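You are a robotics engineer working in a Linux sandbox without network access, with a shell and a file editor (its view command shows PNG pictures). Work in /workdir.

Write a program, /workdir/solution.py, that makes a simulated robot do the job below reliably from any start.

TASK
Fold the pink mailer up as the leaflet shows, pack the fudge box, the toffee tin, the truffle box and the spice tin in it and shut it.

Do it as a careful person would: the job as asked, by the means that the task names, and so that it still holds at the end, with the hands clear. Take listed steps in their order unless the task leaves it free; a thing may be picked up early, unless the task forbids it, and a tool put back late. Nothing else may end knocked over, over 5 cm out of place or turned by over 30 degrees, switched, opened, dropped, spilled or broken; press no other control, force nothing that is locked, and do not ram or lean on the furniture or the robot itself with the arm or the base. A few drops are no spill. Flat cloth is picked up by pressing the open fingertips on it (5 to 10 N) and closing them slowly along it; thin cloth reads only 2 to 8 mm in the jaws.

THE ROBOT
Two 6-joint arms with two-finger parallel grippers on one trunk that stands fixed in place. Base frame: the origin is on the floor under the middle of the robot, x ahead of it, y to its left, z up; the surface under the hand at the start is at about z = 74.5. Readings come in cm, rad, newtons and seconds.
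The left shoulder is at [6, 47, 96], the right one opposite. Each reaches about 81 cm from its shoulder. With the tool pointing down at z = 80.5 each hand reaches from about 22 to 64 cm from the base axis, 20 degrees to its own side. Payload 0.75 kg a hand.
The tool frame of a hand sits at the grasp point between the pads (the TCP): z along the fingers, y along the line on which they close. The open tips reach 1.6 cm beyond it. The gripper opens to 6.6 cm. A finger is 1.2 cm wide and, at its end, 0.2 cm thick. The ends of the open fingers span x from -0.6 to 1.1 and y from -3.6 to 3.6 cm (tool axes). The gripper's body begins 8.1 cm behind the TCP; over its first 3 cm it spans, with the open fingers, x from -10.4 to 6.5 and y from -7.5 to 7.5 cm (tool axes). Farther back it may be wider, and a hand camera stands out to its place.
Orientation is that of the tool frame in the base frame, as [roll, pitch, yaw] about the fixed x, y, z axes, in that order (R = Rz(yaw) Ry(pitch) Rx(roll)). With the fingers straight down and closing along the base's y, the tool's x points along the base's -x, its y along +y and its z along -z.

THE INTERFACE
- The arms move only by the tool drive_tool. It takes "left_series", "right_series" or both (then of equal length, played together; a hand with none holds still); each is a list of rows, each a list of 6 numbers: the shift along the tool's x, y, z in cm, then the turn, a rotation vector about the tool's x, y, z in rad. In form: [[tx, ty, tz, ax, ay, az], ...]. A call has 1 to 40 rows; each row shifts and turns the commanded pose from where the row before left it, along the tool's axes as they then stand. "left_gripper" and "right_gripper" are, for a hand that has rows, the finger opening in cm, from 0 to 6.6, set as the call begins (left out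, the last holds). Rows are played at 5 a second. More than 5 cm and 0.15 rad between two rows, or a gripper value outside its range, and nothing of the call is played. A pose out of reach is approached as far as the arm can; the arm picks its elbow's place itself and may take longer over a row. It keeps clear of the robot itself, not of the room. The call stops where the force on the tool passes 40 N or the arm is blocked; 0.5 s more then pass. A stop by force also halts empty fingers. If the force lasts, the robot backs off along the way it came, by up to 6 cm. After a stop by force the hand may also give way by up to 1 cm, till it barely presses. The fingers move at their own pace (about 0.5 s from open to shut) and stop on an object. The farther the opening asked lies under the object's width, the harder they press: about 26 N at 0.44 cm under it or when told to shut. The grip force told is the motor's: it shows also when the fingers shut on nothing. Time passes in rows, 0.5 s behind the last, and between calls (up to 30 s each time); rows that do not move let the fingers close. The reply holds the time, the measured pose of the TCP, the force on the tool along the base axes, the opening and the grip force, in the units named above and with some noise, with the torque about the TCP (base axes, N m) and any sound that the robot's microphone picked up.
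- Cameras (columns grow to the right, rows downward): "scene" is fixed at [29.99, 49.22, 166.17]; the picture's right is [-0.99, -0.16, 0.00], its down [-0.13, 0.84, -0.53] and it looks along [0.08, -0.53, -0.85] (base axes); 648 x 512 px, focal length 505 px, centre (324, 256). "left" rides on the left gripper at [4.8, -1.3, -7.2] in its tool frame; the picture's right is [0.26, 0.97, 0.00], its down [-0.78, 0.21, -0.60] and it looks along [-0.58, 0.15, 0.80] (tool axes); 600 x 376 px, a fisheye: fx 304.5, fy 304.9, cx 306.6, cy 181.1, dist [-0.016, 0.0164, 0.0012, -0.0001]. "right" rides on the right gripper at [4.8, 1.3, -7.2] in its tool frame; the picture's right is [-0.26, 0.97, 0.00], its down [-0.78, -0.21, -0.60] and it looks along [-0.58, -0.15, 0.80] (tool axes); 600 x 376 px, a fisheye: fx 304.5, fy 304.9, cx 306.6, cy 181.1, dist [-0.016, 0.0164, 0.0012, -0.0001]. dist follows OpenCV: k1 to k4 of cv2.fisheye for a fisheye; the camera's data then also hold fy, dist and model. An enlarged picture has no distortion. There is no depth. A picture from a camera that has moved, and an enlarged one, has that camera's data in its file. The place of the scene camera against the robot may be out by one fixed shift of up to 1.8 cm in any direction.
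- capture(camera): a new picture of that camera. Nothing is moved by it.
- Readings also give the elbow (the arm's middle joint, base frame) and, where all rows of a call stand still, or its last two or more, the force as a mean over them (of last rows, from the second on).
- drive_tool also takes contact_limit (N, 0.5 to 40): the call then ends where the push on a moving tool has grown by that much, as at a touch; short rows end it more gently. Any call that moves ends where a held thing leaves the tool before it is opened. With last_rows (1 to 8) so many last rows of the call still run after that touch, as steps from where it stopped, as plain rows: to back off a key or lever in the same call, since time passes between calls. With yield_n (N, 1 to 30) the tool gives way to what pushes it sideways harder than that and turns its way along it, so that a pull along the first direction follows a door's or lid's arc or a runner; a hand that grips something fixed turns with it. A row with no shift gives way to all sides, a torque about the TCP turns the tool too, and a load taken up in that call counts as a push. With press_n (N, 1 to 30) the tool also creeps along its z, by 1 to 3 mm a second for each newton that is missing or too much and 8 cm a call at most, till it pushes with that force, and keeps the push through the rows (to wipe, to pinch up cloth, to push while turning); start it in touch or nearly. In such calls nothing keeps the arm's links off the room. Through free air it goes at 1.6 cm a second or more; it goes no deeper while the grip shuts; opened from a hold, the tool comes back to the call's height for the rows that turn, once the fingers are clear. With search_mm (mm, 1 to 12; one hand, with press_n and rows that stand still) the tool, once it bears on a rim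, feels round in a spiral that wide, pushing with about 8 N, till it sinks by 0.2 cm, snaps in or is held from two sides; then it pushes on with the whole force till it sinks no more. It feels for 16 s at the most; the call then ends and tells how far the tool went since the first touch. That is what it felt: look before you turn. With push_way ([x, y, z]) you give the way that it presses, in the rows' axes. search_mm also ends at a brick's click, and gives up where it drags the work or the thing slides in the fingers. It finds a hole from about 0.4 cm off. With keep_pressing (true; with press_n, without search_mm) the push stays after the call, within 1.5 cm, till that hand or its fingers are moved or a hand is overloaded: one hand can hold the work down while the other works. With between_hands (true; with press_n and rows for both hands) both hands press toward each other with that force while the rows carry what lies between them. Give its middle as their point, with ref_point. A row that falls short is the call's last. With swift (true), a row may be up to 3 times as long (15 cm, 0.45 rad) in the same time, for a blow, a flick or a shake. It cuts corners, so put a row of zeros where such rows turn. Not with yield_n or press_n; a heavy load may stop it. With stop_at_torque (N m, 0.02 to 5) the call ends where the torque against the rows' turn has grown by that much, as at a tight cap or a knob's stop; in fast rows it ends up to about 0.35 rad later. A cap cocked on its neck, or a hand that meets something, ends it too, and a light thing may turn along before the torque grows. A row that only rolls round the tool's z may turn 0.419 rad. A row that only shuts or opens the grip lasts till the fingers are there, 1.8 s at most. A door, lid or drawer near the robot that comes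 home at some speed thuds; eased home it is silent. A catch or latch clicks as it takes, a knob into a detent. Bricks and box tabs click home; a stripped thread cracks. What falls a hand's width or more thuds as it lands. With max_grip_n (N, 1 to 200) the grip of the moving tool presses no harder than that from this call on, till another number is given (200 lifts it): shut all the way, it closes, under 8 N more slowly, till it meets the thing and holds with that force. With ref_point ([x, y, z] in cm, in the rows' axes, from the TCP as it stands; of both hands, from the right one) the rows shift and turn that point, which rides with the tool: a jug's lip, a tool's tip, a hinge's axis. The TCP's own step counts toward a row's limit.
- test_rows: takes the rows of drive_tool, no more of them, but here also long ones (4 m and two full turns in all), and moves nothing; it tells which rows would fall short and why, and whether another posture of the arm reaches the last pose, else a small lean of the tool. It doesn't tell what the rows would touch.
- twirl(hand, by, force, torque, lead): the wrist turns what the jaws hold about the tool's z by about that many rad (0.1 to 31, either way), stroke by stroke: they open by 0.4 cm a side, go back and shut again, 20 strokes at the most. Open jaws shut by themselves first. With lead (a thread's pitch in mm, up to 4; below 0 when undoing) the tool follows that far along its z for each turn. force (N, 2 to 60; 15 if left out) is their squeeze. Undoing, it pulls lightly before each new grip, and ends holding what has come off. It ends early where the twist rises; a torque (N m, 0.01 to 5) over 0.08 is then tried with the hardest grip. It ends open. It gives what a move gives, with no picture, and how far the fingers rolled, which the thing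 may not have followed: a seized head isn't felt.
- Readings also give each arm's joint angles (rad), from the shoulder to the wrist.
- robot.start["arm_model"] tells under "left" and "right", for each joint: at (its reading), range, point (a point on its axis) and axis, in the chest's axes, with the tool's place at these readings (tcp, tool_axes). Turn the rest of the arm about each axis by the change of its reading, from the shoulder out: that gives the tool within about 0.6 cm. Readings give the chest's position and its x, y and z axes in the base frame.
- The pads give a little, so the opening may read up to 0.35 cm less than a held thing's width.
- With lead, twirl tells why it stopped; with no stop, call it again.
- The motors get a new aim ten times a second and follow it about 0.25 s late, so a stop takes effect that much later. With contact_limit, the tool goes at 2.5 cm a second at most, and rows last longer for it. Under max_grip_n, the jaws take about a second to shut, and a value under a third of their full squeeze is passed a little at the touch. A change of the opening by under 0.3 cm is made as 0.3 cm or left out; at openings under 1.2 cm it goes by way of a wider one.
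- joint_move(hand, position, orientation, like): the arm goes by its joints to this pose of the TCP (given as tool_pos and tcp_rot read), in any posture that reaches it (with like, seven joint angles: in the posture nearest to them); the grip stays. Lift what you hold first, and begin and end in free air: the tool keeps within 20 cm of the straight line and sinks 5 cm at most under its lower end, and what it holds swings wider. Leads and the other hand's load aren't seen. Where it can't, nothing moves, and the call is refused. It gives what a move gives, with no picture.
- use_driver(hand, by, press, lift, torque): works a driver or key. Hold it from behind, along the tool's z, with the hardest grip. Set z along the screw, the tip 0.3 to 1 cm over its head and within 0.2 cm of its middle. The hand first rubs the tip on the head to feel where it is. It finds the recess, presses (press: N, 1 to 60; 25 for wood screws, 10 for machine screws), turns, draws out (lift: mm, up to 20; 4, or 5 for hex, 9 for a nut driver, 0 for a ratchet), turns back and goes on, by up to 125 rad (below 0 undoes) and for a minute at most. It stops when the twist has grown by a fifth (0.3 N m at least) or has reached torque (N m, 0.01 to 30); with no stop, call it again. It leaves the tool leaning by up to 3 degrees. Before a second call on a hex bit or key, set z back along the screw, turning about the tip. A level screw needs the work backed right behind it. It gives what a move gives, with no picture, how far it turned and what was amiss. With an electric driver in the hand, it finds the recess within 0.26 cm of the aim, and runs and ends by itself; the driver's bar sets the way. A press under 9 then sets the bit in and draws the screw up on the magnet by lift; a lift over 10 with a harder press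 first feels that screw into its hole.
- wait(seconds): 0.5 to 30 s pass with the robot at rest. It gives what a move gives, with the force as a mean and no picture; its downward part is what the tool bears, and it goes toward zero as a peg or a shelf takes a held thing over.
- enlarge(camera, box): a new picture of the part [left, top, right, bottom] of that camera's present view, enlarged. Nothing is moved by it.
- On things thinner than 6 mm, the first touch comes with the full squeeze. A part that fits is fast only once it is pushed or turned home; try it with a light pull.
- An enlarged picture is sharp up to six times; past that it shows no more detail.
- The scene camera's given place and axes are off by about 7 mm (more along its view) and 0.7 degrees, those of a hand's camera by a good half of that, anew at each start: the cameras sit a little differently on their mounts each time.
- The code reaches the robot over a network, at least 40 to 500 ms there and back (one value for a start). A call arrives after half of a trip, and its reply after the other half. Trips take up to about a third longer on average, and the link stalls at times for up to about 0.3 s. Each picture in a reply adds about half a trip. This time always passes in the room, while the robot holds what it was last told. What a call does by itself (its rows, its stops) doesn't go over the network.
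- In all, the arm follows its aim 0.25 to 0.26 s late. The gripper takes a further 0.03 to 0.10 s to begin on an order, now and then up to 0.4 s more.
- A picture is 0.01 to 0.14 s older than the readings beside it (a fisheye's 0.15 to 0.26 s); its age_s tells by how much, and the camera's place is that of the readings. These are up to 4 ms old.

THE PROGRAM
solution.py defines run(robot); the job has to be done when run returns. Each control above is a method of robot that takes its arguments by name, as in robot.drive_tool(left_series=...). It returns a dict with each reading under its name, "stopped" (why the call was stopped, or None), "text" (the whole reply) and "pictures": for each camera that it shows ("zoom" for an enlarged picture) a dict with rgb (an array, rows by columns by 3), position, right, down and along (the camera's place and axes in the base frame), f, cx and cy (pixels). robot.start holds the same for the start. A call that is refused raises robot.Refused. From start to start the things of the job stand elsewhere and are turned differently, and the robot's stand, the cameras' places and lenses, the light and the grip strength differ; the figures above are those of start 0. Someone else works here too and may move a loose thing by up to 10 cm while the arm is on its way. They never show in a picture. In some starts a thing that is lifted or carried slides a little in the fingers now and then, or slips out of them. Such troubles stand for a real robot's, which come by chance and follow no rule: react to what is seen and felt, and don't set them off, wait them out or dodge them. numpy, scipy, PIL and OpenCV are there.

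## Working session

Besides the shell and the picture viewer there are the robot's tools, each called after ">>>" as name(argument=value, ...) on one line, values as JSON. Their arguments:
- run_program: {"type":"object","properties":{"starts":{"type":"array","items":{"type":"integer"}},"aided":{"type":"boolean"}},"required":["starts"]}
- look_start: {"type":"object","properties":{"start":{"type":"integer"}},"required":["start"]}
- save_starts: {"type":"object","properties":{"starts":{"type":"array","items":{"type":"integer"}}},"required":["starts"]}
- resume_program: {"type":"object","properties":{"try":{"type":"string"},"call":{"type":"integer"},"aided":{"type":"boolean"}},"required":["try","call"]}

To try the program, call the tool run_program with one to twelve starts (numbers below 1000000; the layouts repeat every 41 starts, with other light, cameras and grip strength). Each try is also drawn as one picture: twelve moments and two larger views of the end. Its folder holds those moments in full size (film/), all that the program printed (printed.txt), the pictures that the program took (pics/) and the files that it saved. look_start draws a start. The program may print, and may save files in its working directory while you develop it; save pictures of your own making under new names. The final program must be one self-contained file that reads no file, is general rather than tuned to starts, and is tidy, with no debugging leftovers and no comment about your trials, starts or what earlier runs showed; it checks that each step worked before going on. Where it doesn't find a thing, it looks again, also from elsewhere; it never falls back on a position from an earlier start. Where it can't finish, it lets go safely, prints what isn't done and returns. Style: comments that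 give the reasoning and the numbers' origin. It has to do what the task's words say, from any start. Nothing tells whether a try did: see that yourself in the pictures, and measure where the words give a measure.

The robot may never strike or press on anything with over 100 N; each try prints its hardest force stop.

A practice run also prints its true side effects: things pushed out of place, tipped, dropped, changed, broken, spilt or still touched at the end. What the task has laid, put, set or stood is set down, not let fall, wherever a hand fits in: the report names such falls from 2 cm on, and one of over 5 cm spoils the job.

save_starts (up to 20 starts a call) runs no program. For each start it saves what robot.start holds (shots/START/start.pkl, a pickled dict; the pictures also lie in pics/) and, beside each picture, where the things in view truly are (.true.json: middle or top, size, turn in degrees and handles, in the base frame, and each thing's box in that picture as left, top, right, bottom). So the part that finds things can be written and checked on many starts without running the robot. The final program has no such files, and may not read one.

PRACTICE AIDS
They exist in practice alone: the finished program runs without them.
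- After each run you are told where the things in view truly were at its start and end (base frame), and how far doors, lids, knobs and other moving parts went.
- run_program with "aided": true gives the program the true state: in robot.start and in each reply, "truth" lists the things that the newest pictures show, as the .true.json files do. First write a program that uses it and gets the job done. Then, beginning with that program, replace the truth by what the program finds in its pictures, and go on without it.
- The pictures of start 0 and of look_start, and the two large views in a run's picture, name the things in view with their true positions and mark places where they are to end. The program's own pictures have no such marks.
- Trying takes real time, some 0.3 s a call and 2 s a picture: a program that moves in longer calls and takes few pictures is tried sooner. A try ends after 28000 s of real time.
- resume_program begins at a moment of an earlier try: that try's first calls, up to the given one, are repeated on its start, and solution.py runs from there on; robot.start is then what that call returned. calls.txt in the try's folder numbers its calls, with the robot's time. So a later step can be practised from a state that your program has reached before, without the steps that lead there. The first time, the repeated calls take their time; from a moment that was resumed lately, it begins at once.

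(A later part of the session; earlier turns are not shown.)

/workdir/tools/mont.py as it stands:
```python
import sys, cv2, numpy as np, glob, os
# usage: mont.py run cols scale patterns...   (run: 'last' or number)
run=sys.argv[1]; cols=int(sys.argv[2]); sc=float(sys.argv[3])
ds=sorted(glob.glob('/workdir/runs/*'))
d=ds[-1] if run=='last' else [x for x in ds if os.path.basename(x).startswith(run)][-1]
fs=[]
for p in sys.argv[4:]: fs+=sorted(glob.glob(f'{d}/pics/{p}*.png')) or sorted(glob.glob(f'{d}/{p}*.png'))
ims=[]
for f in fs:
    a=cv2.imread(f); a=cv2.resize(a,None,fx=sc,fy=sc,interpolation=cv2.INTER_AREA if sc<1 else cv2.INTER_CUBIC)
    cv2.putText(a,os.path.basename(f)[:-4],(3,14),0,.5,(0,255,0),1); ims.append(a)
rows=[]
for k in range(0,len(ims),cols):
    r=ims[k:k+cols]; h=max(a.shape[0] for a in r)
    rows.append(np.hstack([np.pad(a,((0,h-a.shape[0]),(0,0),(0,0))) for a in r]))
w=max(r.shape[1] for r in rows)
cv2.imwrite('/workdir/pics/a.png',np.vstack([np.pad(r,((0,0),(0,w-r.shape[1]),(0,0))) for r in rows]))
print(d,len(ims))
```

>>> resume_program(try="090_start5", call=374, aided=true)

```text
start 5: the program ran to its end; ended at 644 s after 42 calls; force stops 1, the hardest at 40 N; side effects: none; picture: runs/092_start5/film.png
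truly, at the start (base frame, cm): pink mailer middle [33.4, -2.4, 74.6], turned -93.0 degrees; fudge box middle [41.5, 40.4, 76.3], turned 143.0 degrees; pink mailer inside top [33.8, -2.4, 74.8], turned -93.0 degrees; toffee tin middle [35.6, 33.6, 76.3], turned 132.0 degrees; truffle box middle [34.4, -45.9, 76.3], turned 6.0 degrees; spice tin middle [34.0, -36.9, 76.3], turned -5.0 degrees; pink mailer left outer wall middle [34.2, 9.8, 74.6], turned to -0.0 degrees (shut 90.0, open 0.0); pink mailer left wall top middle [34.4, 13.1, 74.6], turned to 0.0 degrees (shut 90.0, open 0.0); pink mailer left inner wall middle [34.6, 16.2, 74.6], turned to 0.0 degrees (shut 90.0, open 0.0); pink mailer left front ear middle [25.7, 9.6, 74.6], turned to -0.0 degrees (shut 90.0, open 0.0); pink mailer left back ear middle [42.5, 8.6, 74.6], turned to 0.0 degrees (shut 90.0, open 0.0); pink mailer right inner wall middle [32.3, -21.0, 74.6], turned to 0.0 degrees (shut 90.0, open 0.0); pink mailer right wall top middle [32.5, -17.8, 74.6], turned to 0.0 degrees (shut 90.0, open 0.0); pink mailer front wall middle [24.9, -1.9, 74.6], turned to 0.0 degrees (shut 90.0, open 0.0); pink mailer back wall middle [42.0, -2.9, 74.6], turned to -0.0 degrees (shut 90.0, open 0.0); pink mailer right outer wall middle [32.7, -14.6, 74.6], turned to -0.0 degrees (shut 90.0, open 0.0)
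truly, at the end (base frame, cm): pink mailer middle [44.0, -1.4, 74.6], turned -71.0 degrees; fudge box middle [41.5, 40.4, 76.3], turned 143.0 degrees; pink mailer inside top [44.4, -1.3, 74.8], turned -71.0 degrees; toffee tin middle [35.6, 33.6, 76.3], turned 132.0 degrees; truffle box middle [34.4, -45.9, 76.3], turned 6.0 degrees; spice tin middle [34.0, -36.9, 76.3], turned -5.0 degrees; pink mailer front wall middle [38.7, -3.3, 77.5], turned to 89.4 degrees (shut 90.0, open 0.0); pink mailer right front ear middle [44.0, -11.0, 77.4], turned to 89.5 degrees (shut 90.0, open 0.0); pink mailer right wall top middle [47.0, -9.9, 80.4], turned to 91.8 degrees (shut 90.0, open 0.0); pink mailer right lid wing middle [47.6, -9.2, 84.2], turned to 82.1 degrees (shut 90.0, open 0.0); pink mailer right inner wall middle [46.9, -9.6, 77.6], turned to 87.5 degrees (shut 90.0, open 0.0); pink mailer right outer wall middle [47.1, -10.3, 77.6], turned to 89.5 degrees (shut 90.0, open 0.0); pink mailer lid middle [46.6, -0.5, 85.2], turned to 29.9 degrees (shut 90.0, open 0.0); pink mailer right back ear middle [49.9, -8.9, 77.4], turned to 89.5 degrees (shut 90.0, open 0.0); pink mailer tuck flap middle [43.5, -1.6, 92.4], turned to -21.0 degrees (shut 90.0, open 0.0); pink mailer back wall middle [49.3, 0.4, 77.6], turned to 91.0 degrees (shut 90.0, open 0.0)
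truly, parts that move: pink mailer left outer wall turns from 90 (shut) to 0 (open) degrees: -0 at the start, -0 to 89.6 on the way, 89.5 at the end; pink mailer left wall top turns from 90 (shut) to 0 (open) degrees: 0 at the start, 0 to 93.7 on the way, 90.5 at the end; pink mailer left inner wall turns from 90 (shut) to 0 (open) degrees: 0 at the start, 0 to 88.8 on the way, 88.8 at the end; pink mailer left front ear turns from 90 (shut) to 0 (open) degrees: -0 at the start, -0 to 89.5 on the way, 89.5 at the end; pink mailer left back ear turns from 90 (shut) to 0 (open) degrees: 0 at the start, 0 to 89.5 on the way, 89.5 at the end; pink mailer right inner wall turns from 90 (shut) to 0 (open) degrees: 0 at the start, 0 to 98.8 on the way, 87.5 at the end; pink mailer right wall top turns from 90 (shut) to 0 (open) degrees: 0 at the start, 0 to 91.8 on the way, 91.8 at the end; pink mailer front wall turns from 90 (shut) to 0 (open) degrees: 0 at the start, 0 to 89.4 on the way, 89.4 at the end
state 598.6 0.08
one 1.94 [-15  37  -6  -6 -13 -25] [-6.   -8.36  9.11] [ 13.  19. -18.] LID=58? TF=-0? LWG=88 RWG=91
one 602.5 [[36.5, -4.2, 75.9] yaw -19 tilt 7] LID=58? TF=-0? LWG=88 RWG=91
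   NOTE 604.6 ['stopped in row 3 (right hand): the force on the tool passed its limit at 40 N (the readings are from after the stop); the commanded pose is now the measured one']
   NOTE 607.9 ['stopped in row 11 (right hand): the held thing left the tool; the commanded pose is now the measured one']
hand-over 0.0 [-1 -7  4 -4 -1  2] [-0.91 -3.29 10.61] [-8. -8.  1.] LID=34 TF=-21 LWG=86 RWG=86
hand-over 612.2 [[44.0, -1.5, 74.6] yaw 19 tilt 0] LID=34 TF=-21 LWG=86 RWG=86
down 0.0 [ -4 -18   0  -7  -5   7] [-2.34 -3.2   6.55] [4. 3. 5.] LID=34 TF=-21 LWG=86 RWG=86
down 615.1 [[44.0, -1.5, 74.6] yaw 19 tilt 0] LID=34 TF=-21 LWG=86 RWG=86
up 0.0 [ -1 -17  14   1  -8   0] [ 1.16 -3.39 12.91] [-13. -12.  -2.] LID=30 TF=-21 LWG=82 RWG=82
up 618.0 [[44.0, -1.5, 74.8] yaw 19 tilt 1] LID=30 TF=-21 LWG=82 RWG=82
pinch 0.0 [ -1 -11 -11   7   2   3] [-5.31 -6.6  14.44] [4. 2. 4.] LID=30 TF=-21 LWG=82 RWG=82
pinch 629.1 [[44.0, -1.4, 74.6] yaw 19 tilt 0] LID=30 TF=-21 LWG=82 RWG=82
(60, 50) 0.0 [-1 22 -7  5  6  0] [-5.43 -6.68 11.93] [ 10.   5. -10.] LID=30 TF=-21 LWG=82 RWG=82
(60, 50) 632.6 [[44.0, -1.4, 74.6] yaw 19 tilt 0] LID=30 TF=-21 LWG=82 RWG=82
(100, 48) 0.0 [ -3  23 -10  -2   7   6] [-3.85 -6.69 10.68] [ 8.  4. -9.] LID=30 TF=-21 LWG=82 RWG=82
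(100, 48) 635.5 [[44.0, -1.4, 74.6] yaw 19 tilt 0] LID=30 TF=-21 LWG=82 RWG=82
(108, 50) 0.0 [ 0  9 -8  8  1  0] [-3.58 -6.57 10.16] [ 8.  2. -6.] LID=30 TF=-21 LWG=82 RWG=82
(108, 50) 637.5 [[44.0, -1.4, 74.6] yaw 19 tilt 0] LID=30 TF=-21 LWG=82 RWG=82
(114, 54) 0.0 [ -3 -10  -9   3   6  -5] [-3.48 -6.66  9.63] [4. 1. 3.] LID=30 TF=-21 LWG=82? RWG=82
(114, 54) 639.4 [[44.0, -1.4, 74.6] yaw 19 tilt 0] LID=30 TF=-21 LWG=82? RWG=82
(114, 62) 0.0 [ -4 -14 -12  -2  -5   4] [-3.81 -6.63  8.39] [5. 2. 3.] LID=30 TF=-21 LWG=82? RWG=82
(114, 62) 641.3 [[44.0, -1.4, 74.6] yaw 19 tilt 0] LID=30 TF=-21 LWG=82? RWG=82
(108, 68) 0.0 [ -2 -13 -11   0  -5   2] [-4.4  -6.6   7.31] [4. 2. 3.] LID=30 TF=-21 LWG=82? RWG=82
(108, 68) 643.4 [[44.0, -1.4, 74.6] yaw 19 tilt 0] LID=30 TF=-21 LWG=82? RWG=82
```

```bash
cd /workdir; ls runs/092_start5/pics/*.png | head -8 | xargs -n1 basename | tr '\n' ' '; python3 tools/mont.py last 3 .66 $(ls runs/092_start5/pics/*.png | head -3 | xargs -n1 basename | cut -c1-3)
```

```text
450_zoom.png 451_zoom.png 454_zoom.png 455_zoom.png 461_zoom.png 462_zoom.png 465_zoom.png 466_zoom.png /workdir/runs/092_start5 3
```

View /workdir/pics/a.png

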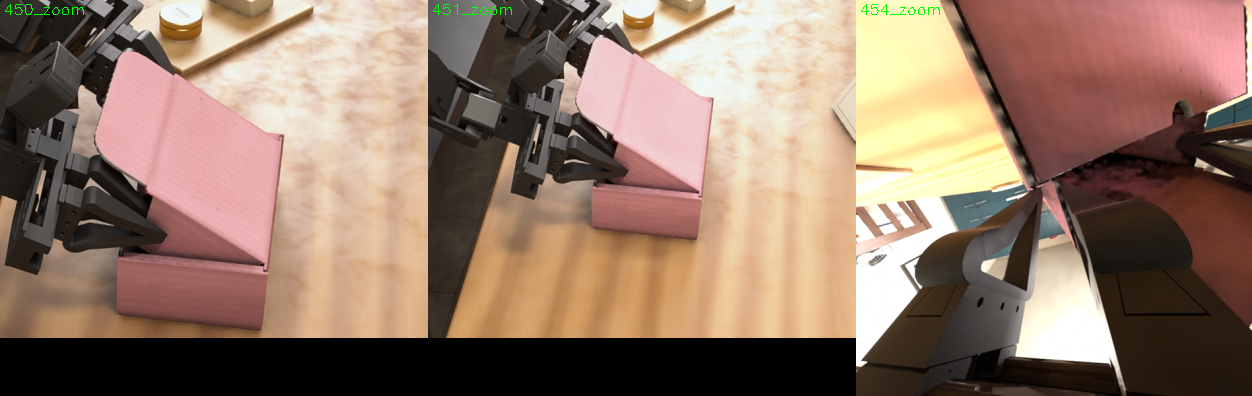

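```bash
cd /workdir; python3 tools/mont.py last 2 1.1 455 454
```

```text
/workdir/runs/092_start5 2
```

View /workdir/pics/a.png

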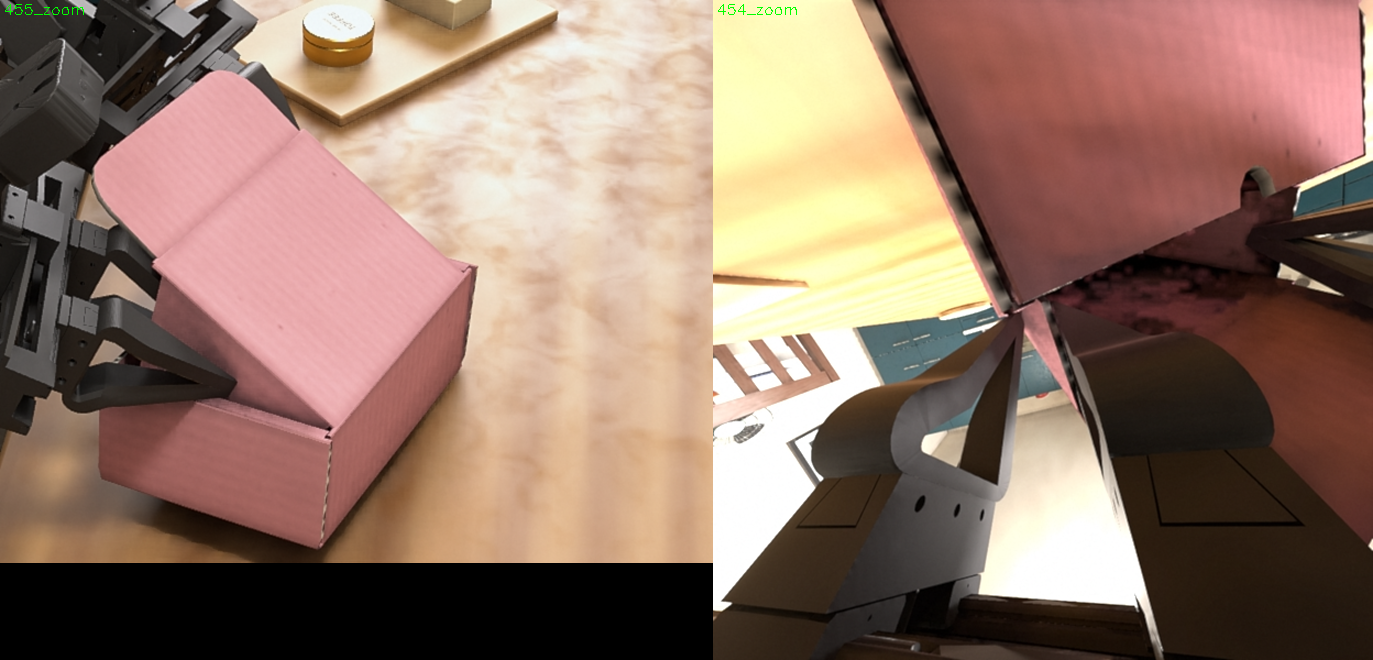

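```bash
cd /workdir; ls; ls dev tools; wc -l dev/*.py; cat solution.py
```

```text
dev
pics
runs
shots
solution.py
start0
tools
dev:
__pycache__
arm.py
cal33.pkl
cal35.pkl
grip.pkl
job.py
lib.py
model.py
motion.py
ops.py
plan.py
probe.pkl
states
stiff.pkl

tools:
dry.py
dry0.py
mont.py
py
ut.py
  203 dev/arm.py
  302 dev/job.py
  107 dev/lib.py
  104 dev/model.py
   89 dev/motion.py
   23 dev/ops.py
   19 dev/plan.py
  847 total
import sys; sys.path.insert(0,'/workdir/dev')
from job import *
def run(robot):
    b=Job(robot); h='right'; a=b.A[h]; s=a.s; b.show='LID LWG RWG TF'.split(); t=tip(); L=b.A['left']
    def tell(tag): b.peek(f'{tag} {a.open}',h,t,300); b.look(tag,P=(0,0,9),rad=14,keep=True)
    b.ang.update(LID=58)
    b.play({h:a.q[None]},{h:1.5}); b.stroke(h,[b.wing(s,92,56,tl=10,back=x) for x in(1,5)],1.5); tell('one')
    R=lean(s,25); on=lambda l,w:b.at(point('LID',{'BW':89,'LID':l},(20,3*s,-w)),R,t)
    b.travel(h,on(58,2.5),0); b.stroke(h,[on(58,.1)],1.)
    b.play({'left':L.q[None]},{'left':1.5}); b.stroke('left',[b.wing(1,92,56,tl=10,back=x) for x in(1,6)],1.5); tell('hand-over')
    b.stroke(h,[on(l,.1) for l in(68,78,90)],1.); tell('down'); b.stroke(h,[on(l,.1) for l in(75,60,45,38)],1.5); b.ang.update(LID=49); tell('up')
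    b.travel('left',(np.array([33,27,100.]),DOWN)); lam=52
    b.travel(h,b.flap(s,0,lam-3,5),6); b.stroke(h,[b.flap(s,0,lam-3)],1.2); b.stroke(h,[b.flap(s,0,lam+2)],.6,grip=0,hold=2)
    tell('pinch')
    for K in([(30,52),(60,50)],[(85,48),(100,48)],[(108,50)],[(114,54)],[(114,62)],[(108,68)]):
        b.stroke(h,[b.flap(s,*k) for k in K],1.); tell(K[-1])
```

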